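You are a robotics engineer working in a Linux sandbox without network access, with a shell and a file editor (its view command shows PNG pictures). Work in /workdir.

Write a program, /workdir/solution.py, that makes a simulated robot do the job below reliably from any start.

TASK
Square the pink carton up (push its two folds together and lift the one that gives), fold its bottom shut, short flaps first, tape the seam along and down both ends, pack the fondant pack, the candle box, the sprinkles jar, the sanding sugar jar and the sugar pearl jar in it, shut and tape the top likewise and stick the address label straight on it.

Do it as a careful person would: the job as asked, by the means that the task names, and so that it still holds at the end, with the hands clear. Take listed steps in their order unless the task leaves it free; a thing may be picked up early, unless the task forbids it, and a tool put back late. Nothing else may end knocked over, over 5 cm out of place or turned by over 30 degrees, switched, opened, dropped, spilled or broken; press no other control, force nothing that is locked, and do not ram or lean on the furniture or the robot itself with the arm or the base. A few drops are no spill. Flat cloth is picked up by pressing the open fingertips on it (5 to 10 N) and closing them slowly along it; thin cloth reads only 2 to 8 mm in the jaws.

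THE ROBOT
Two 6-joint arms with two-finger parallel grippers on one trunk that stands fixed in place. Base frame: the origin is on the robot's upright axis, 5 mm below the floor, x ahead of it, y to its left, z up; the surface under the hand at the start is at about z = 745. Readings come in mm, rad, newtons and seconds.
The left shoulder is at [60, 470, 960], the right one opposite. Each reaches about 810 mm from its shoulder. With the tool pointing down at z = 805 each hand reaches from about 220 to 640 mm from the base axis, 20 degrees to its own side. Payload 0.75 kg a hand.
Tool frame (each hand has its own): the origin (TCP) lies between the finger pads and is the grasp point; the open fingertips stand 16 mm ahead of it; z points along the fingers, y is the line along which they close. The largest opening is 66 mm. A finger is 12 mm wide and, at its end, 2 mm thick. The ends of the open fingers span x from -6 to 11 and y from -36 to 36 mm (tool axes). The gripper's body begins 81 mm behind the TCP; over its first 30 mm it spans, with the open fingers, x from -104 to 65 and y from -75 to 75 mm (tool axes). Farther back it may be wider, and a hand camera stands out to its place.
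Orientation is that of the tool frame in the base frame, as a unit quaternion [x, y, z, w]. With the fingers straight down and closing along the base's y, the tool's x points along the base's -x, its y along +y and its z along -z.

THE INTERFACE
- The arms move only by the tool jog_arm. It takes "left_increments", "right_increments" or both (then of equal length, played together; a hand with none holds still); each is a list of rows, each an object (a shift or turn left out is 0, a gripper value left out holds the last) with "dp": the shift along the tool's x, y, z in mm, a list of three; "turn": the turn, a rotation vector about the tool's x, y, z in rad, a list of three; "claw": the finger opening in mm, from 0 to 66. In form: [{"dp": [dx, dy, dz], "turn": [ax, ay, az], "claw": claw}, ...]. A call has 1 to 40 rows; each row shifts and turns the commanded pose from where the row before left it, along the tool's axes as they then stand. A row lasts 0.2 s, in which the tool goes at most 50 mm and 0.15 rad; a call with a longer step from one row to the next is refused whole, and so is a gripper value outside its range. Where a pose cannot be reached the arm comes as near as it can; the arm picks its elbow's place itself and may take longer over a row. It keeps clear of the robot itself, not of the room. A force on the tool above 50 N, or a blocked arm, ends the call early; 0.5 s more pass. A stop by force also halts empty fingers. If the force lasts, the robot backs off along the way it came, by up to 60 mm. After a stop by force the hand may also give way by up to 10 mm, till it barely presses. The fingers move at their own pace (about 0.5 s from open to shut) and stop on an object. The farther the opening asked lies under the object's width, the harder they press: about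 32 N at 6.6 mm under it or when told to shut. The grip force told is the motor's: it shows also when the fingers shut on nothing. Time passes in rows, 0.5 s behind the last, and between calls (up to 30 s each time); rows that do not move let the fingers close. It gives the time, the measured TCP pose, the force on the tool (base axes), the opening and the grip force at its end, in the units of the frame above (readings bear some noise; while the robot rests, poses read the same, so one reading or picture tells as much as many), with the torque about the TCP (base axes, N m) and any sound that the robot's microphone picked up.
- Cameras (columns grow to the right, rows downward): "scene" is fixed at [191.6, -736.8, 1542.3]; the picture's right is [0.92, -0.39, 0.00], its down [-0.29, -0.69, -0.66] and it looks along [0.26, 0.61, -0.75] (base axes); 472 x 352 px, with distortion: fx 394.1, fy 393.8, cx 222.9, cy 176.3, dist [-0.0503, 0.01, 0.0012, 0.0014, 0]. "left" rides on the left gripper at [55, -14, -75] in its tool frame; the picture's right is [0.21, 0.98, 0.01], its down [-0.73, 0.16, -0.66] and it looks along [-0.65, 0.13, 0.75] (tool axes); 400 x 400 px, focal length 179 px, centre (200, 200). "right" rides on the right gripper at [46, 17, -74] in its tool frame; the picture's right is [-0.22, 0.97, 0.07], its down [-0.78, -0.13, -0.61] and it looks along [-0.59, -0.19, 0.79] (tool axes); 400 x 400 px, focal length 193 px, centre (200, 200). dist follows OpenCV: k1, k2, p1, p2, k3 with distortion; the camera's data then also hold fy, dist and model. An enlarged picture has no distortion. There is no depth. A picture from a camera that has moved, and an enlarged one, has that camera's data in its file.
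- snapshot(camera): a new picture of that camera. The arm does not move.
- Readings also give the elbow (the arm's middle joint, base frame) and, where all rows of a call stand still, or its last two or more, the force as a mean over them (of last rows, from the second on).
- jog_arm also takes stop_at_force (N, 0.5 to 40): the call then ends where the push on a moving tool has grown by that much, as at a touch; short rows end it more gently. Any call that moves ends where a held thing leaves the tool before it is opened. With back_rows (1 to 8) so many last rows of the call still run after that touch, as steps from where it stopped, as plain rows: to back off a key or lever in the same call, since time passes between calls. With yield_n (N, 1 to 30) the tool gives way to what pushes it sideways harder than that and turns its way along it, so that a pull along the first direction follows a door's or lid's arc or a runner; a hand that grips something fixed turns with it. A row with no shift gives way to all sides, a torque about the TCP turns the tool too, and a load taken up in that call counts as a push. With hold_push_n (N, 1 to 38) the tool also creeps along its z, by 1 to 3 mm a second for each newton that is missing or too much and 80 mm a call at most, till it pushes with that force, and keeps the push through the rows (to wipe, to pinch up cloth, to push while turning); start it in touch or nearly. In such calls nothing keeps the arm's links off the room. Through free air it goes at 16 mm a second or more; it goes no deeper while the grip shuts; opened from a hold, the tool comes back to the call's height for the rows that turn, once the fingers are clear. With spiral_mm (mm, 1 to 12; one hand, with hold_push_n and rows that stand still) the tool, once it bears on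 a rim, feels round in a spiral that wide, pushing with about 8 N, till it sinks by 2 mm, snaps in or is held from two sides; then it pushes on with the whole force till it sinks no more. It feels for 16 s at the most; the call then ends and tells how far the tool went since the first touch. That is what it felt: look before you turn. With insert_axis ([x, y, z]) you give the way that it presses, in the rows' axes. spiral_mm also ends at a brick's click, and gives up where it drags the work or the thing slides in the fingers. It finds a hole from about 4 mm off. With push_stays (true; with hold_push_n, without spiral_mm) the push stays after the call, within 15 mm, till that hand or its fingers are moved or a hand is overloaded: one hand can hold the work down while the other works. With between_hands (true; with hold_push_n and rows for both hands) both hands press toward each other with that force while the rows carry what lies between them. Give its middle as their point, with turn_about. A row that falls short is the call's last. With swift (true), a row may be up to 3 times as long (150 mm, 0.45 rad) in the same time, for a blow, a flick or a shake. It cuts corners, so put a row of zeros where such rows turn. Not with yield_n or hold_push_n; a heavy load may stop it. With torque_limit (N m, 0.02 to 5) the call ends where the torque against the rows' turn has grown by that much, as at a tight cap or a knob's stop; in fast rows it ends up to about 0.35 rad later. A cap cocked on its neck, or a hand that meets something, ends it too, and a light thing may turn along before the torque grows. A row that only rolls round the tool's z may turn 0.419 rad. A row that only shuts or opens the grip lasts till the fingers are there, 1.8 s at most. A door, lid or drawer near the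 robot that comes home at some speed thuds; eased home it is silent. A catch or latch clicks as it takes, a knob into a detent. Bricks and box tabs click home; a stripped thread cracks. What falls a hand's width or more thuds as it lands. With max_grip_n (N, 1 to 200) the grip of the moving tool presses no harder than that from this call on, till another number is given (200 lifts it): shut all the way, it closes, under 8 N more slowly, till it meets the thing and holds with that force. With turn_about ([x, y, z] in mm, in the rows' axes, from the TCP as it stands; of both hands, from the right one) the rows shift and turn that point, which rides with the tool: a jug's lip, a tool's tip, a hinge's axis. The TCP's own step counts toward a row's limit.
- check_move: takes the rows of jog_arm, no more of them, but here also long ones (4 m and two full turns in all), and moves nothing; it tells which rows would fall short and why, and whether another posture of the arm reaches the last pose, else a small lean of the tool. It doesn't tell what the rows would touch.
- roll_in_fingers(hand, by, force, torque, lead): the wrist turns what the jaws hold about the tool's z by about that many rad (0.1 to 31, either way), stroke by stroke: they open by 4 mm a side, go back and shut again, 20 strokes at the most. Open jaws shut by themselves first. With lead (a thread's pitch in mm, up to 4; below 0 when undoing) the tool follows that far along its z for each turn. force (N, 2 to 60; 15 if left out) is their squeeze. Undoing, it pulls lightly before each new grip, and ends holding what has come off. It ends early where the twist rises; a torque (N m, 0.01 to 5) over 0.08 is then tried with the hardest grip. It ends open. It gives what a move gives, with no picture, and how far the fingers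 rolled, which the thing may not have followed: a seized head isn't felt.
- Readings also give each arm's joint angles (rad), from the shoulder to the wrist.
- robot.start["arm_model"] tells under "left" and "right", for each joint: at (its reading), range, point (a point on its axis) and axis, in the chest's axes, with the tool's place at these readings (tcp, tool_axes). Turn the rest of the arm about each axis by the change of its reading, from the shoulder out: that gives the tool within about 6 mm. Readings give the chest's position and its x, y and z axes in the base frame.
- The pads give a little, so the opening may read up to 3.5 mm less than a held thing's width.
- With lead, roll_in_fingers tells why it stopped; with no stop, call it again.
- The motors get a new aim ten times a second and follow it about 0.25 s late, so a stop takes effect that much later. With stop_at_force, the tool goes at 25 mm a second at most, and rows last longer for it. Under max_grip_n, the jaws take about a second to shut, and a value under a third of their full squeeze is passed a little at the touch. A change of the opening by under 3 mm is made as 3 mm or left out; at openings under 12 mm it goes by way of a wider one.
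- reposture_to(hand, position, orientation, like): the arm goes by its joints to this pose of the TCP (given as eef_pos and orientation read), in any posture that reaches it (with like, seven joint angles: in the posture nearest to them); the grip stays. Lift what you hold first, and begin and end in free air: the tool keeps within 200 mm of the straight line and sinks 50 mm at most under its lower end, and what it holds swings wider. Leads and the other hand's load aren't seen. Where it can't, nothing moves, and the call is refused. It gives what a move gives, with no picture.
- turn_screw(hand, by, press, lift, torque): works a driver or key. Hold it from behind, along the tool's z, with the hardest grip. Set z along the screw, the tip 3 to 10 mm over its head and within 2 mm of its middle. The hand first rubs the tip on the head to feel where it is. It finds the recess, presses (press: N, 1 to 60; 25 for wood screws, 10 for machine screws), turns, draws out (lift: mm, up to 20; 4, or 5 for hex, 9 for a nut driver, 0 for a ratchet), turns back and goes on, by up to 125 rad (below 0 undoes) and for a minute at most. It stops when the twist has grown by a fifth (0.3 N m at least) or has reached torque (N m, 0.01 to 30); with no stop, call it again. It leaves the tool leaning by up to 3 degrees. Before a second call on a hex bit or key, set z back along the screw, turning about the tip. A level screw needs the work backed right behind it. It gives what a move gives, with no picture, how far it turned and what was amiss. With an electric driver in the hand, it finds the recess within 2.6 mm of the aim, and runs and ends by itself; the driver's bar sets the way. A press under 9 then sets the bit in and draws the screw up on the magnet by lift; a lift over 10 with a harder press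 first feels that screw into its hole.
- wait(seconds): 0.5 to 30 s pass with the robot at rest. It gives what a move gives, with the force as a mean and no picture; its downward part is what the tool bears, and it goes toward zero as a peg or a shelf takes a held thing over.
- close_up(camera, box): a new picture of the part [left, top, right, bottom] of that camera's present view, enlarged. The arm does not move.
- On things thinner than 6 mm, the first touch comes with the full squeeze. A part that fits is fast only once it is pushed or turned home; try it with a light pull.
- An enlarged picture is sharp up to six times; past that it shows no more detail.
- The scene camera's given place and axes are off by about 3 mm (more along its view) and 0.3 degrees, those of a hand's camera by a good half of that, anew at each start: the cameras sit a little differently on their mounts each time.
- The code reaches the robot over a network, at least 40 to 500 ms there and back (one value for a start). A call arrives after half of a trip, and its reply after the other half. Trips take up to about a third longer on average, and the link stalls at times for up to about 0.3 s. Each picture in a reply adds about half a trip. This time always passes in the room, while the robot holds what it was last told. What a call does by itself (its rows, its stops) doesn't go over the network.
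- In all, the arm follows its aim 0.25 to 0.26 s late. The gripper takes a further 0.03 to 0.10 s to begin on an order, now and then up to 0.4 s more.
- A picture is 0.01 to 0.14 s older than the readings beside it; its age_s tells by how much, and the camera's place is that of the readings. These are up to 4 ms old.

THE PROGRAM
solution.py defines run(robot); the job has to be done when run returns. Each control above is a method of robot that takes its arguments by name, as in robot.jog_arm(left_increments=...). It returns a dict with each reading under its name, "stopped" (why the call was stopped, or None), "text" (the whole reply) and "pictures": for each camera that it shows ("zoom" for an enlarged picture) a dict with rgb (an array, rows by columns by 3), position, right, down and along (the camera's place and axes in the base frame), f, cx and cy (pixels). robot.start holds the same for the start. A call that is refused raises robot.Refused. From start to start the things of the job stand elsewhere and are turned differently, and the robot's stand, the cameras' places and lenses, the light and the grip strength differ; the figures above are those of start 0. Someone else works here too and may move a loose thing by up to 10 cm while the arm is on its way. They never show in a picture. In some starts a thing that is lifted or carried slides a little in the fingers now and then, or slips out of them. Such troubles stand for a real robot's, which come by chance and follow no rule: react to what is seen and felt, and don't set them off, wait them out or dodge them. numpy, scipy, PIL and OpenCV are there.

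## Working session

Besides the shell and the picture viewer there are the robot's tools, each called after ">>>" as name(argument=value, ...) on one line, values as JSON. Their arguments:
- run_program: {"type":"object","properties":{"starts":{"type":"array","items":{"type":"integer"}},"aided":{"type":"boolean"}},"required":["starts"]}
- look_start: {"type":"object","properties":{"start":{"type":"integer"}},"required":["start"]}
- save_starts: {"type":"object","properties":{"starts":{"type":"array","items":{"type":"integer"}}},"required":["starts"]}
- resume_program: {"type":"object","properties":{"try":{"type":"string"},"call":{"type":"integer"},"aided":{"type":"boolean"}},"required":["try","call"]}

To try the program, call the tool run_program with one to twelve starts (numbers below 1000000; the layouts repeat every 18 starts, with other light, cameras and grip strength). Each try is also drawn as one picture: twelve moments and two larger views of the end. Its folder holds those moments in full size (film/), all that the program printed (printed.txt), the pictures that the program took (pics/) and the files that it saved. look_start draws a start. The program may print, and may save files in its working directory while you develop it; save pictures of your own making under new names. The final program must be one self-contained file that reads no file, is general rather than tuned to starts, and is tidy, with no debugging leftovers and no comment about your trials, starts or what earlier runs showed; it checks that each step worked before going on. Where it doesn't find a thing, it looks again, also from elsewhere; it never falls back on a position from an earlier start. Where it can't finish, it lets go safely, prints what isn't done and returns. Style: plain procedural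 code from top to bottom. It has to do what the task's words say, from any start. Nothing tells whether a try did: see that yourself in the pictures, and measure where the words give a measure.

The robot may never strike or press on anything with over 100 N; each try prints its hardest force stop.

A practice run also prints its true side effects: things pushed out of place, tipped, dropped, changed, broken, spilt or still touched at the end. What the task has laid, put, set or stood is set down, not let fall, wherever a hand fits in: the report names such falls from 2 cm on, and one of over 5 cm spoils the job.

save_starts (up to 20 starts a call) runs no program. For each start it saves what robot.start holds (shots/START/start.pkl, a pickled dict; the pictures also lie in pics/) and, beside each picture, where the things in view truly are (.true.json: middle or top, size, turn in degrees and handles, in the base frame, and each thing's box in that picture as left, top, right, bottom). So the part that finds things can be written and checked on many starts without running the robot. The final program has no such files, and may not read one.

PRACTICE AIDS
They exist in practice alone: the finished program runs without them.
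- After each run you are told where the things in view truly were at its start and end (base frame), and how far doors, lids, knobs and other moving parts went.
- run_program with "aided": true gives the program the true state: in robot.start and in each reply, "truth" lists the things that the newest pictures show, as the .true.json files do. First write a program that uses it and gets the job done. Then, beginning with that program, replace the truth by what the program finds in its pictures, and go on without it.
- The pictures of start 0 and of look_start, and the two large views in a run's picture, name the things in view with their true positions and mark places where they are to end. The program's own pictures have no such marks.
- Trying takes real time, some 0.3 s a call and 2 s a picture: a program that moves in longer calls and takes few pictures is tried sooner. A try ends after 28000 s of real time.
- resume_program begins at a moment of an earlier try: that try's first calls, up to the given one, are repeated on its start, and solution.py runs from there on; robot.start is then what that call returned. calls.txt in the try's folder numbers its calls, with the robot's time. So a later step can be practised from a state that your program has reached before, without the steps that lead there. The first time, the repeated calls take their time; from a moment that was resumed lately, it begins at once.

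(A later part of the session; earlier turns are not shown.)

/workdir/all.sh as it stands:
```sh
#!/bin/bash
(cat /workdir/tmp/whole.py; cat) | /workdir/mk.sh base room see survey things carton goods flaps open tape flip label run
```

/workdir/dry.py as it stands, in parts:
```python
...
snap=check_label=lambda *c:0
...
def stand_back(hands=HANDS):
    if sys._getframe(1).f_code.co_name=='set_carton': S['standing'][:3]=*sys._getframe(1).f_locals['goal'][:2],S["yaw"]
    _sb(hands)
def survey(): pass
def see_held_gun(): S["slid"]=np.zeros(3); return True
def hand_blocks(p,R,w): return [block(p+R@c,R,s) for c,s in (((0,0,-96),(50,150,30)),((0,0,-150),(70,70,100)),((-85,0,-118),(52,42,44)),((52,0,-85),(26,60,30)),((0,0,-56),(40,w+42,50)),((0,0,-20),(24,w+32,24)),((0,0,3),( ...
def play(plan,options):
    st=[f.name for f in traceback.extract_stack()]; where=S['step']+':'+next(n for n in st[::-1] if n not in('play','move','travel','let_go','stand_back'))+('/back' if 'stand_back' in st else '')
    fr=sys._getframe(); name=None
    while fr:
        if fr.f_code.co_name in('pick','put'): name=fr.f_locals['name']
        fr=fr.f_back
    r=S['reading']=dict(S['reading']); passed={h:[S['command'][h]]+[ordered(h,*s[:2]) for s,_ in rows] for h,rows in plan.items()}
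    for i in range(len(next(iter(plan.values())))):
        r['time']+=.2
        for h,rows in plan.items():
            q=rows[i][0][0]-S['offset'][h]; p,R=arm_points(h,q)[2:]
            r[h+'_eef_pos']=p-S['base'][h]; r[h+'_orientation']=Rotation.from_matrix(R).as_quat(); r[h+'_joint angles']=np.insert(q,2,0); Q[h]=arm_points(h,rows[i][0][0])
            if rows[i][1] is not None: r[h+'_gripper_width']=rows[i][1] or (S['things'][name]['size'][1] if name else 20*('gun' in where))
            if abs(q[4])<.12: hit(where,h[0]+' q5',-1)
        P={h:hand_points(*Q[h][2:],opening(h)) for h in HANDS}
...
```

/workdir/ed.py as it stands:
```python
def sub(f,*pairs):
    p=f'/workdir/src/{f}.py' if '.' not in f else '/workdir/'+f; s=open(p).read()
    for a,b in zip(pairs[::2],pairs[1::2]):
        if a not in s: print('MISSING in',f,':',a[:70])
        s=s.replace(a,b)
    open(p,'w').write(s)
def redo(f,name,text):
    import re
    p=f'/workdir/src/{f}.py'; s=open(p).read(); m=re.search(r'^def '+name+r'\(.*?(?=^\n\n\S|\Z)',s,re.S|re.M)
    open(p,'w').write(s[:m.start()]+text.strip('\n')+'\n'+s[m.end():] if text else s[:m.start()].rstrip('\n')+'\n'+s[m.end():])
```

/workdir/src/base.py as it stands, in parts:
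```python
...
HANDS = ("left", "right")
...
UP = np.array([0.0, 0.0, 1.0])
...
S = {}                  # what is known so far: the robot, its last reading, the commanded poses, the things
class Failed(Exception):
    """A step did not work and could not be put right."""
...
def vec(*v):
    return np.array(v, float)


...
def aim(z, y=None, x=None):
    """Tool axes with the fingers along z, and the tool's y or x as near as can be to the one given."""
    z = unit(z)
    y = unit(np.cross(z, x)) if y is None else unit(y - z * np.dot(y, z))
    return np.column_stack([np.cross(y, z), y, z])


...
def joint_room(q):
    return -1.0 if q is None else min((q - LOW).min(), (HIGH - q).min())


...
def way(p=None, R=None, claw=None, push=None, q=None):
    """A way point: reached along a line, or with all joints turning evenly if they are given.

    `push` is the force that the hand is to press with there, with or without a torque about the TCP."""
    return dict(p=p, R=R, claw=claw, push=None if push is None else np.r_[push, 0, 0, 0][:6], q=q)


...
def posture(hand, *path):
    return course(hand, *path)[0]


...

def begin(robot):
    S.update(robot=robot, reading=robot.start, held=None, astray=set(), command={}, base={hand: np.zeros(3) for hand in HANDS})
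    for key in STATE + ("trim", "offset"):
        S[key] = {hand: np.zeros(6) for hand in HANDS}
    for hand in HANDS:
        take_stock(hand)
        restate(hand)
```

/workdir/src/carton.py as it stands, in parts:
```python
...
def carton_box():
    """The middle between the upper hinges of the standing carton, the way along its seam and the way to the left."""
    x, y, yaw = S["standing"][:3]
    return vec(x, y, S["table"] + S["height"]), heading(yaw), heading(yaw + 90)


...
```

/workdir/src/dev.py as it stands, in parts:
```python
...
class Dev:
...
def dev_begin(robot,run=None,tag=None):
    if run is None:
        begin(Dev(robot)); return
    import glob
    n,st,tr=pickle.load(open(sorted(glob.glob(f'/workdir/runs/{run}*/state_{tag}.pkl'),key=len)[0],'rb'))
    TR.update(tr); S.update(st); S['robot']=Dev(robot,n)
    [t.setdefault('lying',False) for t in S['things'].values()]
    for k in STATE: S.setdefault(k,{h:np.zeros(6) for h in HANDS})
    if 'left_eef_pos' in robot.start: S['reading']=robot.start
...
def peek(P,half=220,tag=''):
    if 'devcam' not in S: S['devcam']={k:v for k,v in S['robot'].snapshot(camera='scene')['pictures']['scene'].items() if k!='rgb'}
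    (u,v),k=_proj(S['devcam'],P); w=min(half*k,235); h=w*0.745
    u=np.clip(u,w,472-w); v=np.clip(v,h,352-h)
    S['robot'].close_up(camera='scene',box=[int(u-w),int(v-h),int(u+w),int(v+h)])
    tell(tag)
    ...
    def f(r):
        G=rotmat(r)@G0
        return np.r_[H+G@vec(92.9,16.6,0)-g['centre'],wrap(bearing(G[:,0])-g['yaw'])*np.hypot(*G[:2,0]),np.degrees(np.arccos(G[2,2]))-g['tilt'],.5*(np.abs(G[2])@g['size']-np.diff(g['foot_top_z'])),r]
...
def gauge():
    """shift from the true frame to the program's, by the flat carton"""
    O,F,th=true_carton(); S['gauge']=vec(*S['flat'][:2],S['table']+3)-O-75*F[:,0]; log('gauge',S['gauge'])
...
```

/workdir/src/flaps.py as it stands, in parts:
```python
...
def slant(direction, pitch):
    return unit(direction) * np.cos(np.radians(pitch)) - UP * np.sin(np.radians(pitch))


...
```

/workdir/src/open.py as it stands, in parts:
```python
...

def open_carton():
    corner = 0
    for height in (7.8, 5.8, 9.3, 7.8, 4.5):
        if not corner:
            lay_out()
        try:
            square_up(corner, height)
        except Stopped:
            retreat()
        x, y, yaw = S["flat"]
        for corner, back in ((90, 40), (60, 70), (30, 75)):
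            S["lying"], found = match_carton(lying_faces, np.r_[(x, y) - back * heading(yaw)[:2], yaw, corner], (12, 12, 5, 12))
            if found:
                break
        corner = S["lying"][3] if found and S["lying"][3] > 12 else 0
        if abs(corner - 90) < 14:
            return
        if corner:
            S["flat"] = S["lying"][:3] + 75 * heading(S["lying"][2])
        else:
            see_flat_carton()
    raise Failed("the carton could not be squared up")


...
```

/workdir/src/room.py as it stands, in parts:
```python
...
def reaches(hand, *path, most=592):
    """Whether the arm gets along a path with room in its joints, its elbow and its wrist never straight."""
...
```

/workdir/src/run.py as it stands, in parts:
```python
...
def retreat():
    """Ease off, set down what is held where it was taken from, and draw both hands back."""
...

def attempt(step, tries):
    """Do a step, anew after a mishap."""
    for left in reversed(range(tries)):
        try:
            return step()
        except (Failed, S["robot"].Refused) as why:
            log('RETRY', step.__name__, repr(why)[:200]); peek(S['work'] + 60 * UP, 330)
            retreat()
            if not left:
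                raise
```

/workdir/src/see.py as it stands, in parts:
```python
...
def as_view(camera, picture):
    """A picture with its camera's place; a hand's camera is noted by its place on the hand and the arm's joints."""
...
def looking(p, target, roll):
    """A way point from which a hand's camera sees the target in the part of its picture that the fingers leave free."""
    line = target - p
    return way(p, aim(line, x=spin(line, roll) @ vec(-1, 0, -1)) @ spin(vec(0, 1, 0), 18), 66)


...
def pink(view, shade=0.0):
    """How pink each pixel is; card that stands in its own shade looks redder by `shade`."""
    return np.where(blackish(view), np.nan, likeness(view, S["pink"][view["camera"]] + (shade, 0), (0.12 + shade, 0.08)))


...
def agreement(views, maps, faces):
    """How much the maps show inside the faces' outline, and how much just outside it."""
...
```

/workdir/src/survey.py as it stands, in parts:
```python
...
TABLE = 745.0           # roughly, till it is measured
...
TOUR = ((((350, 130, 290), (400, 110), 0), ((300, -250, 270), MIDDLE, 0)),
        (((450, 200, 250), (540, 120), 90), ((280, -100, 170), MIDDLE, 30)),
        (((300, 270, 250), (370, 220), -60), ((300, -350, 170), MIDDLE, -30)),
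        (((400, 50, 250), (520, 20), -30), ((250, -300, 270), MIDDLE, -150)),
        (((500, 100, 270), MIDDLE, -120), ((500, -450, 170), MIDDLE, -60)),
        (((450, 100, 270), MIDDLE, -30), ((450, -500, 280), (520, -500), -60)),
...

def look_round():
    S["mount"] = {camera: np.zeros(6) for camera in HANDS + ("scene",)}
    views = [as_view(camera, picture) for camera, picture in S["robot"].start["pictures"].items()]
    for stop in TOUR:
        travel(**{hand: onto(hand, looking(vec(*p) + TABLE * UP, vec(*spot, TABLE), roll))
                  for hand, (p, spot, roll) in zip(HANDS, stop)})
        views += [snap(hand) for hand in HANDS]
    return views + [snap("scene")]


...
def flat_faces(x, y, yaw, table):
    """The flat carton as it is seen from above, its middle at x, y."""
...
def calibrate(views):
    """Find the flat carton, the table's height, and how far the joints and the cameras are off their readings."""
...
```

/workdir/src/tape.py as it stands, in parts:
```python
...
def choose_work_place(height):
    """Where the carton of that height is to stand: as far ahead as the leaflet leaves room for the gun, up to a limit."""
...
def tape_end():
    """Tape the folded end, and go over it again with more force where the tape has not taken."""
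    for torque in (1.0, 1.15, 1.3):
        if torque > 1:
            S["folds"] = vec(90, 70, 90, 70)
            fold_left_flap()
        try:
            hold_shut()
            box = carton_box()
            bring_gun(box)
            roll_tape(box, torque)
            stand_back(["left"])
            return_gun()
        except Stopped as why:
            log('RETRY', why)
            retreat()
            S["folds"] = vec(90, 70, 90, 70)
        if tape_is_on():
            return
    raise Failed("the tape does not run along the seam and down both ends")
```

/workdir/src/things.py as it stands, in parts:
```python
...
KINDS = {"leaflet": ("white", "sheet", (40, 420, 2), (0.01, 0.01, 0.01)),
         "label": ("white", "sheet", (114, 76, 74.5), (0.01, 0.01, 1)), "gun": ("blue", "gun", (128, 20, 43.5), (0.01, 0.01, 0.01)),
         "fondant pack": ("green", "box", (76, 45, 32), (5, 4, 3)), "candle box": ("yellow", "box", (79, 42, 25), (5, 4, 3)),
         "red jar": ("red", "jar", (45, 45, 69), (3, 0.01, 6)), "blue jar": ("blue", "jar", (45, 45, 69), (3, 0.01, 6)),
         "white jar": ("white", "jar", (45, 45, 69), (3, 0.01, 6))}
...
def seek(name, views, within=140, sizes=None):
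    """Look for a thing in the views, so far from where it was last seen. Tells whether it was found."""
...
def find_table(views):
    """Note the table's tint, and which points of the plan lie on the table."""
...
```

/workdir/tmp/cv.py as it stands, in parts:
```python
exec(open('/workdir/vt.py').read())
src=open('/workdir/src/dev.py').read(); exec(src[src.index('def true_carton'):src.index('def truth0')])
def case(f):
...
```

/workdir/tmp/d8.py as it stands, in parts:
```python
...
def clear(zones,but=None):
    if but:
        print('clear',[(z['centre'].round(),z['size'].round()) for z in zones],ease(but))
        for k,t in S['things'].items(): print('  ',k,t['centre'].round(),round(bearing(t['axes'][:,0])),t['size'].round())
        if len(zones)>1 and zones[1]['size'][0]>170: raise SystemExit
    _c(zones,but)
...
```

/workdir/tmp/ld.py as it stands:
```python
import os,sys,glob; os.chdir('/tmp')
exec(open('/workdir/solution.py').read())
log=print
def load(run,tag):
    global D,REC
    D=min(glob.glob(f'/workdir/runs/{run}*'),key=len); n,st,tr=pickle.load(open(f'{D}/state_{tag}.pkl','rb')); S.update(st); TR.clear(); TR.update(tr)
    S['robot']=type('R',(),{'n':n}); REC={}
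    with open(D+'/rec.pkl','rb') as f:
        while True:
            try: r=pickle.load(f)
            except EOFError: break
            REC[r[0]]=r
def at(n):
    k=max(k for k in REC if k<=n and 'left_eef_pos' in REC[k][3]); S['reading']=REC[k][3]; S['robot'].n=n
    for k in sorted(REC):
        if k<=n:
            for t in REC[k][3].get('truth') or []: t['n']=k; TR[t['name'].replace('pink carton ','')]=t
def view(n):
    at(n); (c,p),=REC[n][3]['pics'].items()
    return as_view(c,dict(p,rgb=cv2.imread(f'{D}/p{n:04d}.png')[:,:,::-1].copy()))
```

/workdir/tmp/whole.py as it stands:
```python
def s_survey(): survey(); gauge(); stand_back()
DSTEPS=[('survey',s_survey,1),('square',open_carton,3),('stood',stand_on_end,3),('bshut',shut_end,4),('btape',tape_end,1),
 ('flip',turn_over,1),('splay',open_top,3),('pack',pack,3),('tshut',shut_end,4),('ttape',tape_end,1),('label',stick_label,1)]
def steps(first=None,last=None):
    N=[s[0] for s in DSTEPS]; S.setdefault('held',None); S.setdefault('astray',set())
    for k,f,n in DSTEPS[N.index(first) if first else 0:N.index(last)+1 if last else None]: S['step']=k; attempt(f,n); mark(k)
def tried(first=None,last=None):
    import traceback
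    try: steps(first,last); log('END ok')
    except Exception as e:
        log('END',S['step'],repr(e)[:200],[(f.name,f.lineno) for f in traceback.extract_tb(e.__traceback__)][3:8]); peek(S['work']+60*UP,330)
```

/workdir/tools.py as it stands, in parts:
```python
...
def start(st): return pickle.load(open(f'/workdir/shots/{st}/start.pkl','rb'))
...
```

```bash
cd /workdir && sed -n 68,95p src/survey.py; cat src/goods.py
```

```text
    inner = vec(x, y, TABLE) + 0.5 * (rims(flat_faces(x, y, yaw, TABLE)).reshape(1, -1, 3) - (x, y, TABLE))
    for hand in HANDS:
        S["pink"][hand] = np.nanmedian(np.hstack([sample(np.where(view["light"][..., None] > 100, view["tint"], np.nan), project(view, inner))
                                                  for view in views if view["camera"] == hand])[0], 0)
    maps = [pink(view) for view in views]

    def scene(numbers):
        S["offset"], S["base"] = dict(zip(HANDS, numbers[4:16].reshape(2, 6))), dict(zip(HANDS, numbers[16:22].reshape(2, 3)))
        S["mount"] = dict(zip(HANDS + ("scene",), numbers[22:].reshape(3, 6)))
        faces = flat_faces(*numbers[:4])
        return [(placed(view), faces) for view in views]

    spread = np.r_[15, 15, 4, 10, np.tile(np.radians([1.2, 1, 1, 3, 3, 4]), 2), np.tile([8, 2.5, 3], 2),
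                   np.repeat([1.8, 0.003, 1.8, 0.003, 3, 0.005], 3)]
    numbers = fit(scene, np.r_[x, y, yaw, TABLE, np.zeros(36)], spread, maps, (30, 20, 12, 8, 5))[0]
    slit = np.array([[s * heading(numbers[2]) + t * heading(numbers[2] + 90) for s in np.arange(-48, -21)] for t in (-110, -90, -70, 70, 90, 110)])
    depth = []
    for s in (1, -1):
        lines = np.vstack([sample(np.where(blackish(view), np.nan, view["light"]), project(view, vec(*numbers[:2], numbers[3] + 10) + s * slit)) for view, _ in scene(numbers)])
        depth.append(np.nanmean(np.median(lines, 1) - lines.min(1)))
    yaw += 180 * (depth[1] > depth[0])
    numbers, doubt, agree = fit(scene, np.r_[x, y, yaw, TABLE, np.zeros(36)], spread, maps, (30, 20, 12, 8, 5, 4, 3, 2))
    S["table"] = numbers[3]
    S["dbg"] = score, depth, doubt, agree
    return [view for view, _ in scene(numbers)], numbers[:3]


# ---------------------------------------------------------------- the goods

GRIP_FORCE = {"fondant pack": 9, "candle box": 6, "red jar": 15, "blue jar": 15, "white jar": 15}
STRAIGHT = [(0, 0)]                                                 # how far a grip leans about the tool's x and y
TILTS = [(0, tilt) for tilt in (0, -20, 20, -35, 35, -45, 45)]
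LEANS = lattice((-15, 15, 3), (-20, 20, 3))
PLACES = {"fondant pack": (0, -8), "candle box": (0, -8), "red jar": (64, -34), "blue jar": (64, 36), "white jar": (-64, 0)}
SPARE_PLACES = [(-64, -34), (-64, 36), (64, 36), (64, -34)]


def carton_blocks(box, folds):
    """The carton's body and its upper flaps, which are folded in by the angles given."""
    C, a, m = box
    height = C[2] - S["table"]
    blocks = [block(C - height / 2 * UP, np.column_stack([a, m, UP]), (226, 156, height))]
    for flap, angle in folds.items():
        out, side, hinge, length = flap_hinge(box, flap)
        ray = spin(np.cross(out, UP), angle) @ UP
        blocks.append(block(hinge + 37.5 * ray, np.column_stack([side, ray, np.cross(side, ray)]), (length, 75, 12)))
    return blocks


def grip_point(thing):
    if thing["lying"]:
        return thing["centre"] + 14 * thing["axes"][:, 0] + 4 * UP
    return thing["centre"] + (thing["size"][2] / 2 - (5 if thing["round"] else 1)) * UP


def claw_for(thing):
    return min(thing["size"][1] + (18 if "walls" in thing else 30), 66)


def rights(thing, R):
    """Whether a lying jar can be stood up with this grip."""
    return thing["lying"] and R[:, 2] @ thing["axes"][:, 0] < -0.5


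def best_grip(hand, thing, others, tilts):
    """The clearest way for a hand to take a thing from above, as its merit and the tool's axes."""
    p, grips, others = grip_point(thing), [(-1000, None)], thing.get("walls", others)
    for yaw in range(0, 360, 15) if thing["round"] else (0, 22, -22, 180, 202, 158):
        for lean, tilt in LEANS if "walls" in thing and tilts is TILTS else tilts:
            R = aim(-UP, x=spin(UP, yaw) @ thing["axes"][:, 0]) @ rotmat(np.radians((lean, tilt, 0)))
            if reaches(hand, way(p - 80 * R[:, 2], R), way(p, R), way(p + 60 * UP, R)):
                room = gaps(np.vstack([hand_points(p - back * R[:, 2], R, claw_for(thing)) for back in (0, 30, 60)]), others).min()
                grips.append((min(room, 25) - 0.15 * abs(tilt) - 0.3 * abs(lean) - 0.2 * max(stretch(hand, p, R) - 570, 0)
                              - abs(posture(hand, way(p, R))[5]) - 12 * (yaw % 15 > 0) + 20 * (room > 3 and rights(thing, R)), R))
    return max(grips, key=lambda grip: grip[0])


def aloft(hand, p, R, height):
    """A way point above p, drawn in toward the shoulder as far as the arm needs."""
    p, inward = vec(p[0], p[1], max(p[2], S["table"] + height)), unit(vec(60 - p[0], 470 * SIDE[hand] - p[1], 0))
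    while stretch(hand, p, R) > 585:
        p = p + 5 * inward
    return way(p, R)


def holds(hand, thing):
    return abs(opening(hand) - thing["size"][1]) < 11


def pick(hand, name, tilts):
    """Look at a thing from close above, take it and lift it. Gives the tool's axes, or None if that did not work."""
    thing = S["things"][name]
    p, R = grip_point(thing), best_grip(hand, thing, obstacles(name), tilts)[1]
    if R is None:
        raise Failed(f"the {name} is out of reach")
    over = way(p - 80 * R[:, 2], R, 66)
    travel(**{hand: [aloft(hand, *aimed(hand), 210), onto(hand, dict(aloft(hand, over["p"], R, 210), claw=66), over), over]})
    if "walls" not in thing and not look_for(name, hand):
        return None
    turned = 0 if thing["round"] else wrap(bearing(S["things"][name]["axes"][:, 0]) - bearing(thing["axes"][:, 0]), 180)
    thing, R = S["things"][name], spin(UP, turned) @ R
    if np.linalg.norm(grip_point(thing) - p) > 12 or abs(turned) > 10:
        return None
    p = grip_point(thing)
    travel(**{hand: way(p - 40 * R[:, 2], R, claw_for(thing))})
    move(**{hand: [way(p), way()]}, speed=90)
    move(**{hand: [way(claw=0)] + [way()] * 4}, max_grip_n=GRIP_FORCE[name])
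    rep('grip ' + name, hand)
    if holds(hand, thing):
        move(**{hand: way(p + 50 * UP)}, speed=120)
    if holds(hand, thing):
        note(name, S["seen"][name] + (0, 0, wrap(bearing(R[:, 1]) + 90 - S["seen"][name][2], 180), 0, 0, 0))
        S["held"] = name, hand, p, R
        return R
    let_go(hand, 66)
    search(name)
    return None


def let_go(hand, claw, strip=0):
    """Open the hand and draw it back; first it goes `strip` deeper, which frees what clings to a finger."""
    (p, R), S["held"] = aimed(hand), None
    move(**{hand: [way(claw=claw), way(), way(), way(p - strip * UP), way(), way(p), way(p - 50 * R[:, 2]), aloft(hand, p - 50 * R[:, 2], R, 210)]},
         speed=120, max_grip_n=200)


def put(hand, name, places, R, height):
    """Carry a thing to the first of the places where it goes all the way down. Gives that place, or None if it slipped out."""
    thing = S["things"][name]
    for p in places:
        above = way(p + 60 * UP, R)
        travel(**{hand: aloft(hand, *aimed(hand), height)})
        if holds(hand, thing):
            travel(**{hand: [onto(hand, aloft(hand, p, R, height), above), above]})
        if holds(hand, thing):
            press_on(hand, [way(p), way()], speed=60)
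        rep('put', hand)
        arrived = holds(hand, thing)
        if not arrived or pose(hand)[0][2] < p[2] + 12:
            let_go(hand, min(max(opening(hand), thing["size"][1]) + 10, 66), 9)
            return p if arrived else None
    raise Failed(f"the {name} does not go down into its place")


def ease(name):
    """How well each hand can take a thing where it stands."""
    return {hand: best_grip(hand, S["things"][name], obstacles(name), TILTS)[0] for hand in HANDS}


def shift(name, spots):
    """Take a thing to the best of the spots: each is a place on the table, its merit and the turns allowed there.

    A lying jar is stood up on the way, or else laid down with its lid toward the arm."""
    grips = ease(name)
    hand, other = HANDS if grips["left"] > min(grips["right"], 0) else HANDS[::-1]
    stand_back([other])
    R = pick(hand, name, TILTS)
    if R is not None:
        thing, others, ways = S["things"][name], obstacles(name), []
        tip, size = np.eye(3), S["seen"][name][3:]
        if rights(thing, R):
            tip, size = spin(thing["axes"][:, 1], -90), size[::-1]
        R, grip = tip @ R, tip @ (grip_point(thing) - thing["centre"]) + UP
        body = lattice((-0.5, 0.5, 4), (-0.5, 0.5, 3), (-0.3, 0.5, 3)) * size @ thing["axes"].T
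        for spot, merit, yaws in sorted(spots, key=lambda spot: -spot[1]) + [(thing["centre"], -200, [S["seen"][name][2], *range(0, 360, 30)])]:
            if ways and merit + 24 < max(w[0] for w in ways):
                break
            centre = vec(spot[0], spot[1], S["table"] + size[2] / 2)
            if shape_of(name, size) == "lying jar":
                yaws = bearing(vec(60, 470 * SIDE[hand], 0) - centre) + vec(0, -45, 45)
            for yaw in yaws:
                Q = spin(UP, yaw - S["seen"][name][2])
                p = centre + Q @ grip
                if reaches(hand, way(p - 50 * Q @ R[:, 2], Q @ R), way(p + 50 * UP, Q @ R), way(p, Q @ R)):
                    room = gaps(np.vstack([centre + body @ Q.T] + [hand_points(p + up * UP, Q @ R, 60) for up in (0, 40)]), others).min()
                    ways.append((min(room, 25, 8 * room - 21) + merit - abs(posture(hand, way(p, Q @ R))[5]), p, yaw, Q))
        if not ways:
            raise Failed(f"there is no place to set the {name} down")
        merit, p, yaw, Q = max(ways, key=lambda w: w[0])
        log('shift', name, hand, round(merit), p)
        spare = [w[1] for w in ways if w[2] == yaw and w[0] > merit - 25 and np.linalg.norm(w[1] - p) > 70]
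        p = put(hand, name, [p] + spare[:1] + [vec(*thing["centre"][:2], p[2])], Q @ R, size[2] + (175 if "height" in S else 95))
        if p is None:
            search(name)
        else:
            note(name, np.r_[(p - Q @ grip)[:2], yaw, size])
    stand_back([hand])


def free_spots(name, zones):
    """Spots on the left of the table, the better the farther they lie from the zones."""
    half, height = S["things"][name]["size"][[0, 2]] * (0.5, 1)
    places = lattice((200, 640, 19), (0, 440, 19), (S["table"] + 20, 0, 1))
    places = places[(on_table(places) > half + 10) & (gaps(np.array([places, places + (height - 20) * UP]), obstacles(name)).min(0) > half + 8)]
    merits = (0.2 * np.minimum(gaps(places, zones + [handover_zone()]), 70) - 60 * (gaps(places, zones) < half + 8)
              - 0.02 * np.linalg.norm(places[:, :2] - (330, 200), axis=1))
    return [(place, merit, range(0, 360, 30)) for place, merit in zip(places, merits)]


def clear(zones, but=None):
    """Take the goods that stand in the zones to the side."""
    for _ in range(10):
        names = [name for name in GRIP_FORCE if name in S["things"] and name != but and gaps(footprint(S["things"][name]), zones).min() < 0]
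        if not names:
            return
        name = max(names, key=lambda name: max(ease(name).values()))
        shift(name, free_spots(name, zones))
    raise Failed("no room could be made on the table")


def handover_zone():
    """Where the left hand sets the goods down for the right one."""
    return block(S["work"] + (-75, 185, 0), spin(UP, -15), (120, 100, 200))


def hand_over(name):
    """Bring a thing to where the right hand can take it from straight above."""
    thing, zones = S["things"][name], [handover_zone()]
    clear(zones, name)
    for margin in ((40, 110, 200), (120, 140, 200)):
        if max(ease(name).values()) < 3 and "walls" not in thing:
            clear(zones + [dict(thing, size=thing["size"] + margin)], name)
    places = zones[0]["centre"] + lattice((-40, 40, 5), (-30, 15, 4), (thing["size"][2] / 2, 0, 1)) @ zones[0]["axes"].T
    yaws = S["yaw"] + 90 + np.arange(0, 360, 30 if thing["round"] else 180)
    merits = [best_grip("right", dict(thing, centre=place, axes=spin(UP, yaws[0])), obstacles(name), STRAIGHT)[0] for place in places]
    shift(name, [(place, 2 * min(merit, 18) + 0.3 * min(inside, 90), yaws) for place, merit, inside in zip(places, merits, on_table(places))
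                 if inside > 28 and stretch("right", place + thing["size"][2] / 2 * UP, aim(-UP, x=heading(0))) < 584] + free_spots(name, [thing]))


def not_pink(view):
    return closed(likeness(view, S["pink"][view["camera"]] + (0.05, 0), (0.17, 0.08)) < 0.3)


def packed_goods():
    """The room that the goods in the carton take."""
    C, a, m = carton_box()
    axes = np.column_stack([a, m, UP])
    return [block(C + axes @ place, axes, size[[1, 0, 2]], "jar" in name) for name, (place, size) in S["packed"].items()]


def search_carton(name):
    """Look into the carton from four sides for a thing that has fallen in. Tells whether it was found."""
    C, a, m = set_carton(12, 60)
    axes, jar, votes = np.column_stack([a, m, UP]), "jar" in name, []
    cells = np.stack(np.meshgrid(np.arange(-94, -5, 4), np.arange(-108, 109, 3), np.arange(-72, 73, 3), indexing="ij"), -1)[..., [1, 2, 0]]
    grid = C + cells @ axes.T
    for s, t in ((-60, -50), (-60, 50), (25, 28), (80, -35)):
        travel(right=onto("right", looking(C + axes @ (s, t, 75), C + axes @ (max(s, -25), 0, -70), 0)))
        view = snap("right")
        packs = coloured(view, "green") + coloured(view, "yellow") > 0
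        shown = np.where((view["light"] < 80) | packs & jar, np.nan, not_pink(view) if jar else coloured(view, KINDS[name][0]))
        eye = (view["eye"] - C) @ axes
        at_rim = cells + (eye - cells) * cells[..., 2:] / (cells[..., 2:] - eye[2])
        votes.append(np.where((np.abs(at_rim[..., :2]) < (108, 73)).all(-1), [sample(shown, project(view, level)) for level in grid], np.nan))
    stand_back(["right"])
    filled = np.nansum(votes, 0) > np.maximum(np.isfinite(votes).sum(0) - 0.5, 1.5)
    filled &= gaps(grid, [dict(good, size=good["size"] + (12, 12, 200)) for good in packed_goods() if jar]) > 0
    cuts = []
    for level, points in zip(filled, grid):
        count, labels = cv2.connectedComponents(np.uint8(swollen(~swollen(closed(level) == 0, 2), 2)))
        cuts.append(max([points[labels == k] for k in range(1, count + 1)], key=len))
    cut = [cut for cut in cuts if len(cut) >= 0.8 * max(map(len, cuts))][-1]
    log(f"[{S['robot'].n}] inside?", name, list(map(len, cuts)))
    if len(cut) < 70:
        return False
    spreads, ways = np.linalg.eigh(np.cov(cut[:, :2].T))
    size = min(sides(name), key=lambda size: abs(np.log(size[0] / size[1] * np.sqrt(spreads[0] / spreads[1]))))
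    note(name, np.r_[cut.mean(0)[:2], bearing(ways[:, 1]), size])
    thing = S["things"][name]
    thing["centre"][2] = max(cut[0, 2] - size[2] / 2, thing["centre"][2] + 4)
    thing["walls"] = packed_goods() + [block(C + axes @ (*middle, -50), axes, (300, 300, 100)) for middle in ((260, 0), (-260, 0), (0, 225), (0, -225))]
    inside_log(name, thing)
    return True


def stands_at(p):
    """Whether something shows in the carton at this place."""
    see_carton()
    view = snap("right")
    return sample(not_pink(view), project(view, p + lattice((-15, 15, 7), (-15, 15, 7), (0, 0, 1))[None])).mean() > 0.3


def pack_one(name):
    for _ in range(12):
        box = C, a, m = set_carton(18, 60)
        S["carton blocks"] = carton_blocks(box, dict(zip(FLAPS, S["standing"][4:])))
        stand_back(["left"])
        if S["things"][name]["lying"]:
            shift(name, free_spots(name, []))
        elif best_grip("right", S["things"][name], obstacles(name), STRAIGHT)[0] < 6:
            hand_over(name)
        elif pick("right", name, STRAIGHT) is not None:
            thing = S["things"][name]
            height = grip_point(thing)[2] + 8 + (name == "candle box") * S["seen"]["fondant pack"][5]
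            places = [vec(*(C + s * a + t * m)[:2], height) for s, t in [PLACES[name]] + SPARE_PLACES * thing["round"]]
            p = put("right", name, places, aim(-UP, x=-m), thing["size"][2] + 180)
            if p is not None and stands_at(p):
                S["packed"][name] = np.array([a, m, UP]) @ (p + thing["centre"] - grip_point(thing) - C), thing["size"]
                return
            if np.linalg.norm((aimed("right")[0] - C)[:2]) > 130 or not search_carton(name):
                search(name)
    raise Failed(f"the {name} could not be packed")


def pack():
    S.setdefault("packed", {})
    for name in [name for name in GRIP_FORCE if name in S["things"]]:
        pack_one(name)
        del S["things"][name]
        mark(name.split()[0])
    S["carton blocks"] = []
    stand_back()
```

```bash
cd /workdir && cat > tmp/e.py <<'E'
from ed import *
sub('base','''def begin(robot):
    S.update(robot=robot, reading=robot.start, held=None, astray=set(), command={}, base={hand: np.zeros(3) for hand in HANDS})
''','''def begin(robot, reading):
    S.clear()
    S.update(robot=robot, reading=reading, held=None, astray=set(), command={}, base={hand: np.zeros(3) for hand in HANDS})
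''')
sub('survey','''def look_round():
    S["mount"] = {camera: np.zeros(6) for camera in HANDS + ("scene",)}
    views = [as_view(camera, picture) for camera, picture in S["robot"].start["pictures"].items()]
''','''def look_round(higher):
    S["mount"] = {camera: np.zeros(6) for camera in HANDS + ("scene",)}
    views = [snap(camera) for camera in S["mount"]]
''','vec(*p) + TABLE * UP','vec(*p) + (TABLE + higher) * UP')
redo('things','survey','''def survey():
    """Calibrate, and find the things on the table; if one is not found, look round again from higher up."""
    for higher in (0, 15, 30):
        begin(S["robot"], S["reading"])
        views, S["flat"] = calibrate(look_round(higher))
        for hand in HANDS:
            S["aim"][hand] = S["aim"][hand] + S["offset"][hand]
            S["command"][hand] = S["command"][hand][0] + S["base"][hand], S["command"][hand][1]
        find_table(views)
        S.update({"seen": {}, "things": {}, "carton blocks": []})
        inside, around = agreement(views, [pink(view) for view in views], flat_faces(*S["flat"], S["table"]))
        log('calibration', round(inside, 2), round(around, 2))
        missing = "carton" if inside - around < 0.4 else next((name for name in KINDS if not seek(name, views)), None)
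        if not missing:
            return choose_work_place(175)
    raise Failed(f"the {missing} is not to be seen")
''')
sub('tape','''        except Stopped as why:
            log('RETRY', why)''','''        except Failed as why:
            log('RETRY', why)''')
sub('open','''def open_carton():
    corner = 0
''','''def open_carton():
    corner = 0
    stand_back()
''')
redo('run','attempt','''def attempt(step, tries):
    """Do a step, anew after a mishap."""
    for left in reversed(range(tries)):
        try:
            return step()
        except Exception as why:
            log('RETRY', step.__name__, repr(why)[:200], where(why)); peek(vec(400, -165, 800), 330)
            if "work" in S:
                retreat()
            if not left:
                raise


# Each step, and how often it may be tried.
STEPS = (("finding the things", survey, 1), ("squaring the carton up", open_carton, 3), ("standing it on end", stand_on_end, 3),
         ("folding its bottom", shut_end, 4), ("taping its bottom", tape_end, 1), ("turning it over", turn_over, 1),
         ("opening its top", open_top, 3), ("packing the goods", pack, 3), ("folding its top", shut_end, 4),
         ("taping its top", tape_end, 1), ("sticking the label on", stick_label, 1))


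def run(robot):
    S.update(robot=robot, reading=robot.start)
    for i, (_, step, tries) in enumerate(STEPS):
        try:
            attempt(step, tries)
        except Exception as why:
            print(f"Stopped: {why}. Not done: {', '.join(name for name, _, _ in STEPS[i:])}.")
            return
    print("The carton is packed, taped and labelled.")
''')
sub('dev','begin(Dev(robot)); return','S.update(robot=Dev(robot),reading=robot.start); return')
open('src/dev.py','a').write('''
def where(e):
    import traceback
    return ' '.join(f.name for f in traceback.extract_tb(e.__traceback__)[2:])
''')
t=open('tmp/whole.py').read().replace("survey(); gauge(); stand_back()","survey(); gauge()").replace("peek(S['work']+60*UP,330)","peek(vec(400,-165,800),330)"); open('tmp/whole.py','w').write(t)
E
PYTHONPATH=. python3 tmp/e.py; grep -n "begin(" dry.py tmp/whole.py src/dev.py| head; echo "def run(robot): dev_begin(robot); tried()" | ./all.sh; cat > tmp/t5.py <<'E'
exec(open('/workdir/tmp/ld.py').read())
for run in ('142_start50','142_start45','135_start10','131_start15'):
    load(run,'survey'); N=S['robot'].n
    views=[view(n) for n in REC if n<=N and REC[n][1]=='snapshot' and n>2]
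    print(agreement(views, [pink(view) for view in views], flat_faces(*S["flat"], S["table"])))
S['base']={h:np.zeros(3) for h in HANDS}
for higher in (0,15,30):
    print([round(min(joint_room(posture(hand, looking(vec(*p) + (TABLE + higher) * UP, vec(*spot, TABLE), roll))) for hand, (p, spot, roll) in zip(HANDS, stop)),2).item() for stop in TOUR])
load('142_start45','bshut'); S['standing'][:3]=440,-139,2; C,a,m=carton_box()
for end,beyond in ((1,174),(-1,196)):
    eye, tilts = C + end * beyond * a - 10 * m + 124 * UP, [aim(slant(a, pitch), x=end * a) for pitch in (90, 80, 70, 60)]
    print([reaches('right',way(eye + R @ vec(-46, 0, 74), R, 66),most=600) for R in tilts])
E
python3 -W ignore tmp/t5.py
```

```text
src/dev.py:32:def dev_begin(robot,run=None,tag=None):
src/dev.py:65:    dev_begin(robot,run,tag); S['robot'].n=n
(np.float64(0.9525162639791125), np.float64(2.0722811671087532e-05))
(np.float64(0.9714129614495978), np.float64(0.0008946258546872005))
(np.float64(0.9591861274384044), np.float64(2.451040466678105e-05))
(np.float64(0.9504469597771183), np.float64(0.0001751850391976525))
[0.53, 0.8, 0.49, 0.58, 0.59, 0.65, 0.58, 0.4, 0.51, 0.5, 0.52]
[0.47, 0.83, 0.55, 0.64, 0.61, 0.65, 0.55, 0.33, 0.51, 0.5, 0.53]
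[0.4, 0.81, 0.62, 0.69, 0.63, 0.64, 0.52, 0.27, 0.48, 0.48, 0.44]
[False, False, np.True_, np.True_]
[np.True_, np.True_, np.True_, np.True_]
```

>>> run_program(starts=[55,56,57,59,60,62,63,64,65,69,70,71], aided=true)

```text
start 55: the program ran to its end; ended at 1379 s after 809 calls; force stops 0; side effects: none; picture: runs/144_start55/film.png
truly, at the start (base frame, mm): pink carton middle [431.0, -185.0, 736.0], turned -88.0 degrees; fondant pack middle [353.0, 140.0, 750.0], turned -71.0 degrees; pink carton inside top [387.0, -186.0, 812.0], turned -88.0 degrees; candle box middle [511.0, 8.0, 747.0], turned 154.0 degrees; sprinkles jar middle [305.0, -38.0, 768.0], turned 50.0 degrees; sanding sugar jar middle [304.0, 281.0, 768.0], turned -28.0 degrees; sugar pearl jar middle [390.0, 57.0, 768.0], turned 79.0 degrees; address label middle [454.0, 171.0, 809.0], turned -67.0 degrees; pink carton left bottom flap middle [345.0, -153.0, 742.0], turned to 0.0 degrees (shut 90.0, open 0.0); pink carton left wall middle [430.0, -150.0, 742.0], turned to 2.0 degrees (shut 90.0, open 0.0); pink carton front bottom flap middle [343.0, -188.0, 736.0], turned to 0.0 degrees (shut 90.0, open 0.0); pink carton left top flap middle [515.0, -146.0, 742.0], turned to 0.0 degrees (shut 90.0, open 0.0); pink carton front top flap middle [520.0, -181.0, 736.0], turned to 0.0 degrees (shut 90.0, open 0.0); pink carton back bottom flap middle [348.0, -338.0, 745.0], turned to 0.0 degrees (shut 90.0, open 0.0); pink carton back wall middle [437.0, -335.0, 745.0], turned to 178.0 degrees (shut 90.0, open 0.0); label feeder middle [478.0, 181.0, 771.0], turned -67.0 degrees
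truly, at the end (base frame, mm): pink carton middle [402.0, -242.0, 786.0], turned 160.0 degrees; address label middle [431.0, -167.0, 839.0], turned -110.0 degrees; label feeder middle [478.0, 181.0, 771.0], turned -67.0 degrees; pink carton front top flap middle [415.0, -206.0, 837.0], turned to 90.2 degrees (shut 90.0, open 0.0); pink carton right top flap middle [359.0, -144.0, 833.0], turned to 90.0 degrees (shut 90.0, open 0.0); pink carton back top flap middle [441.0, -133.0, 837.0], turned to 90.3 degrees (shut 90.0, open 0.0); pink carton back wall middle [454.0, -97.0, 786.0], turned to 90.6 degrees (shut 90.0, open 0.0); pink carton right wall middle [323.0, -131.0, 786.0], turned to 89.4 degrees (shut 90.0, open 0.0); pink carton left top flap middle [497.0, -196.0, 833.0], turned to 90.0 degrees (shut 90.0, open 0.0); pink carton left wall middle [533.0, -208.0, 786.0], turned to 89.4 degrees (shut 90.0, open 0.0)
truly, parts that move: pink carton left bottom flap turns from 90 (shut) to 0 (open) degrees: 0 at the start, -1.2 to 104.8 on the way, 89.7 at the end; pink carton left wall turns from 90 (shut) to 0 (open) degrees: 2 at the start, 2 to 135 on the way, 89.4 at the end; pink carton front bottom flap turns from 90 (shut) to 0 (open) degrees: 0 at the start, -1.5 to 90.3 on the way, 90 at the end; pink carton left top flap turns from 90 (shut) to 0 (open) degrees: 0 at the start, -92.8 to 107.4 on the way, 90 at the end; pink carton front top flap turns from 90 (shut) to 0 (open) degrees: 0 at the start, -101.5 to 90.3 on the way, 90.2 at the end; pink carton back bottom flap turns from 90 (shut) to 0 (open) degrees: 0 at the start, -1.2 to 90.3 on the way, 90 at the end; pink carton back wall turns from 90 (shut) to 0 (open) degrees: 178 at the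 start, 45 to 178 on the way, 90.6 at the end; pink carton back top flap turns from 90 (shut) to 0 (open) degrees: 0 at the start, -108 to 90.3 on the way, 90.3 at the end

start 56: the program ran to its end; ended at 1324 s after 865 calls; force stops 0; side effects: none; picture: runs/144_start56/film.png
truly, at the start (base frame, mm): pink carton middle [353.0, -135.0, 741.0], turned -96.0 degrees; fondant pack middle [385.0, 251.0, 756.0], turned -107.0 degrees; pink carton inside top [309.0, -130.0, 818.0], turned -96.0 degrees; candle box middle [335.0, 92.0, 752.0], turned -175.0 degrees; sprinkles jar middle [455.0, 344.0, 773.0], turned 17.0 degrees; sanding sugar jar middle [473.0, 227.0, 773.0], turned 97.0 degrees; sugar pearl jar middle [448.0, 120.0, 773.0], turned -7.0 degrees; address label middle [573.0, 160.0, 815.0], turned -107.0 degrees; pink carton left wall middle [357.0, -100.0, 748.0], turned to 2.0 degrees (shut 90.0, open 0.0); pink carton left bottom flap middle [272.0, -91.0, 748.0], turned to 0.0 degrees (shut 90.0, open 0.0); pink carton front bottom flap middle [265.0, -126.0, 741.0], turned to 0.0 degrees (shut 90.0, open 0.0); pink carton left top flap middle [441.0, -108.0, 748.0], turned to 0.0 degrees (shut 90.0, open 0.0); pink carton front top flap middle [442.0, -144.0, 741.0], turned to 0.0 degrees (shut 90.0, open 0.0); pink carton back wall middle [339.0, -284.0, 751.0], turned to 178.0 degrees (shut 90.0, open 0.0); pink carton back bottom flap middle [250.0, -275.0, 751.0], turned to 0.0 degrees (shut 90.0, open 0.0); pink carton back top flap middle [427.0, -293.0, 751.0], turned to 0.0 degrees (shut 90.0, open 0.0)
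truly, at the end (base frame, mm): pink carton middle [395.0, -240.0, 792.0], turned 162.0 degrees; address label middle [424.0, -164.0, 845.0], turned -107.0 degrees; pink carton front top flap middle [407.0, -204.0, 843.0], turned to 90.2 degrees (shut 90.0, open 0.0); pink carton right top flap middle [349.0, -144.0, 839.0], turned to 90.0 degrees (shut 90.0, open 0.0); pink carton back top flap middle [430.0, -130.0, 843.0], turned to 90.3 degrees (shut 90.0, open 0.0); pink carton back wall middle [442.0, -94.0, 792.0], turned to 90.7 degrees (shut 90.0, open 0.0); pink carton right wall middle [312.0, -132.0, 792.0], turned to 89.3 degrees (shut 90.0, open 0.0); pink carton left top flap middle [489.0, -190.0, 839.0], turned to 90.0 degrees (shut 90.0, open 0.0); label feeder middle [598.0, 152.0, 777.0], turned -107.0 degrees; blue tape gun middle [480.0, -525.0, 769.0], turned -42.0 degrees; pink carton left wall middle [525.0, -202.0, 792.0], turned to 89.3 degrees (shut 90.0, open 0.0)
truly, parts that move: pink carton left wall turns from 90 (shut) to 0 (open) degrees: 2 at the start, 2 to 135 on the way, 89.3 at the end; pink carton left bottom flap turns from 90 (shut) to 0 (open) degrees: 0 at the start, -2 to 105.6 on the way, 89.7 at the end; pink carton front bottom flap turns from 90 (shut) to 0 (open) degrees: 0 at the start, -1.4 to 90.3 on the way, 90 at the end; pink carton left top flap turns from 90 (shut) to 0 (open) degrees: 0 at the start, -93.4 to 107.9 on the way, 90 at the end; pink carton front top flap turns from 90 (shut) to 0 (open) degrees: 0 at the start, -101.1 to 90.3 on the way, 90.2 at the end; pink carton back wall turns from 90 (shut) to 0 (open) degrees: 178 at the start, 45 to 178 on the way, 90.7 at the end; pink carton back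 bottom flap turns from 90 (shut) to 0 (open) degrees: 0 at the start, -1.4 to 90.3 on the way, 90 at the end; pink carton back top flap turns from 90 (shut) to 0 (open) degrees: 0 at the start, -113.8 to 90.3 on the way, 90.3 at the end

start 57: the program ran to its end; ended at 1161 s after 731 calls; force stops 0; side effects: none; picture: runs/144_start57/film.png
truly, at the start (base frame, mm): pink carton middle [387.0, -174.0, 737.0], turned -60.0 degrees; fondant pack middle [299.0, 43.0, 752.0], turned 70.0 degrees; pink carton inside top [348.0, -196.0, 814.0], turned -60.0 degrees; candle box middle [336.0, 198.0, 748.0], turned -94.0 degrees; sprinkles jar middle [394.0, 181.0, 772.0], turned 176.0 degrees; sanding sugar jar middle [403.0, 18.0, 772.0], turned 20.0 degrees; sugar pearl jar middle [532.0, -29.0, 772.0], turned 3.0 degrees; address label middle [538.0, 110.0, 811.0], turned -71.0 degrees; pink carton left bottom flap middle [296.0, -186.0, 744.0], turned to 0.0 degrees (shut 90.0, open 0.0); pink carton left wall middle [369.0, -143.0, 744.0], turned to 2.0 degrees (shut 90.0, open 0.0); pink carton front bottom flap middle [310.0, -218.0, 737.0], turned to 0.0 degrees (shut 90.0, open 0.0); pink carton left top flap middle [443.0, -101.0, 744.0], turned to 0.0 degrees (shut 90.0, open 0.0); pink carton front top flap middle [464.0, -129.0, 737.0], turned to 0.0 degrees (shut 90.0, open 0.0); pink carton back bottom flap middle [385.0, -348.0, 747.0], turned to 0.0 degrees (shut 90.0, open 0.0); pink carton back wall middle [462.0, -304.0, 747.0], turned to 178.0 degrees (shut 90.0, open 0.0); label feeder middle [562.0, 119.0, 773.0], turned -71.0 degrees
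truly, at the end (base frame, mm): pink carton middle [396.0, -248.0, 788.0], turned 163.0 degrees; address label middle [423.0, -175.0, 841.0], turned -110.0 degrees; pink carton front top flap middle [407.0, -212.0, 839.0], turned to 90.2 degrees (shut 90.0, open 0.0); pink carton right top flap middle [348.0, -153.0, 835.0], turned to 90.0 degrees (shut 90.0, open 0.0); pink carton back top flap middle [429.0, -137.0, 839.0], turned to 90.3 degrees (shut 90.0, open 0.0); label feeder middle [562.0, 119.0, 773.0], turned -71.0 degrees; pink carton back wall middle [440.0, -101.0, 788.0], turned to 90.6 degrees (shut 90.0, open 0.0); pink carton right wall middle [311.0, -142.0, 788.0], turned to 89.4 degrees (shut 90.0, open 0.0); pink carton left top flap middle [488.0, -196.0, 835.0], turned to 90.0 degrees (shut 90.0, open 0.0); pink carton left wall middle [525.0, -207.0, 788.0], turned to 89.4 degrees (shut 90.0, open 0.0); blue tape gun middle [492.0, -593.0, 765.0], turned 51.0 degrees
truly, parts that move: pink carton left bottom flap turns from 90 (shut) to 0 (open) degrees: 0 at the start, -2.2 to 105.5 on the way, 89.7 at the end; pink carton left wall turns from 90 (shut) to 0 (open) degrees: 2 at the start, 2 to 135 on the way, 89.4 at the end; pink carton front bottom flap turns from 90 (shut) to 0 (open) degrees: 0 at the start, -1.5 to 90.3 on the way, 90 at the end; pink carton left top flap turns from 90 (shut) to 0 (open) degrees: 0 at the start, -93.2 to 104.6 on the way, 90 at the end; pink carton front top flap turns from 90 (shut) to 0 (open) degrees: 0 at the start, -101.5 to 90.3 on the way, 90.2 at the end; pink carton back bottom flap turns from 90 (shut) to 0 (open) degrees: 0 at the start, -0.3 to 90.3 on the way, 90 at the end; pink carton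 back wall turns from 90 (shut) to 0 (open) degrees: 178 at the start, 45 to 178 on the way, 90.6 at the end; pink carton right bottom flap turns from 90 (shut) to 0 (open) degrees: -0 at the start, -0 to 149.2 on the way, 89.7 at the end

start 59: the program ran to its end; ended at 920 s after 555 calls; force stops 17, the hardest at 77 N; side effects: none; picture: runs/144_start59/film.png
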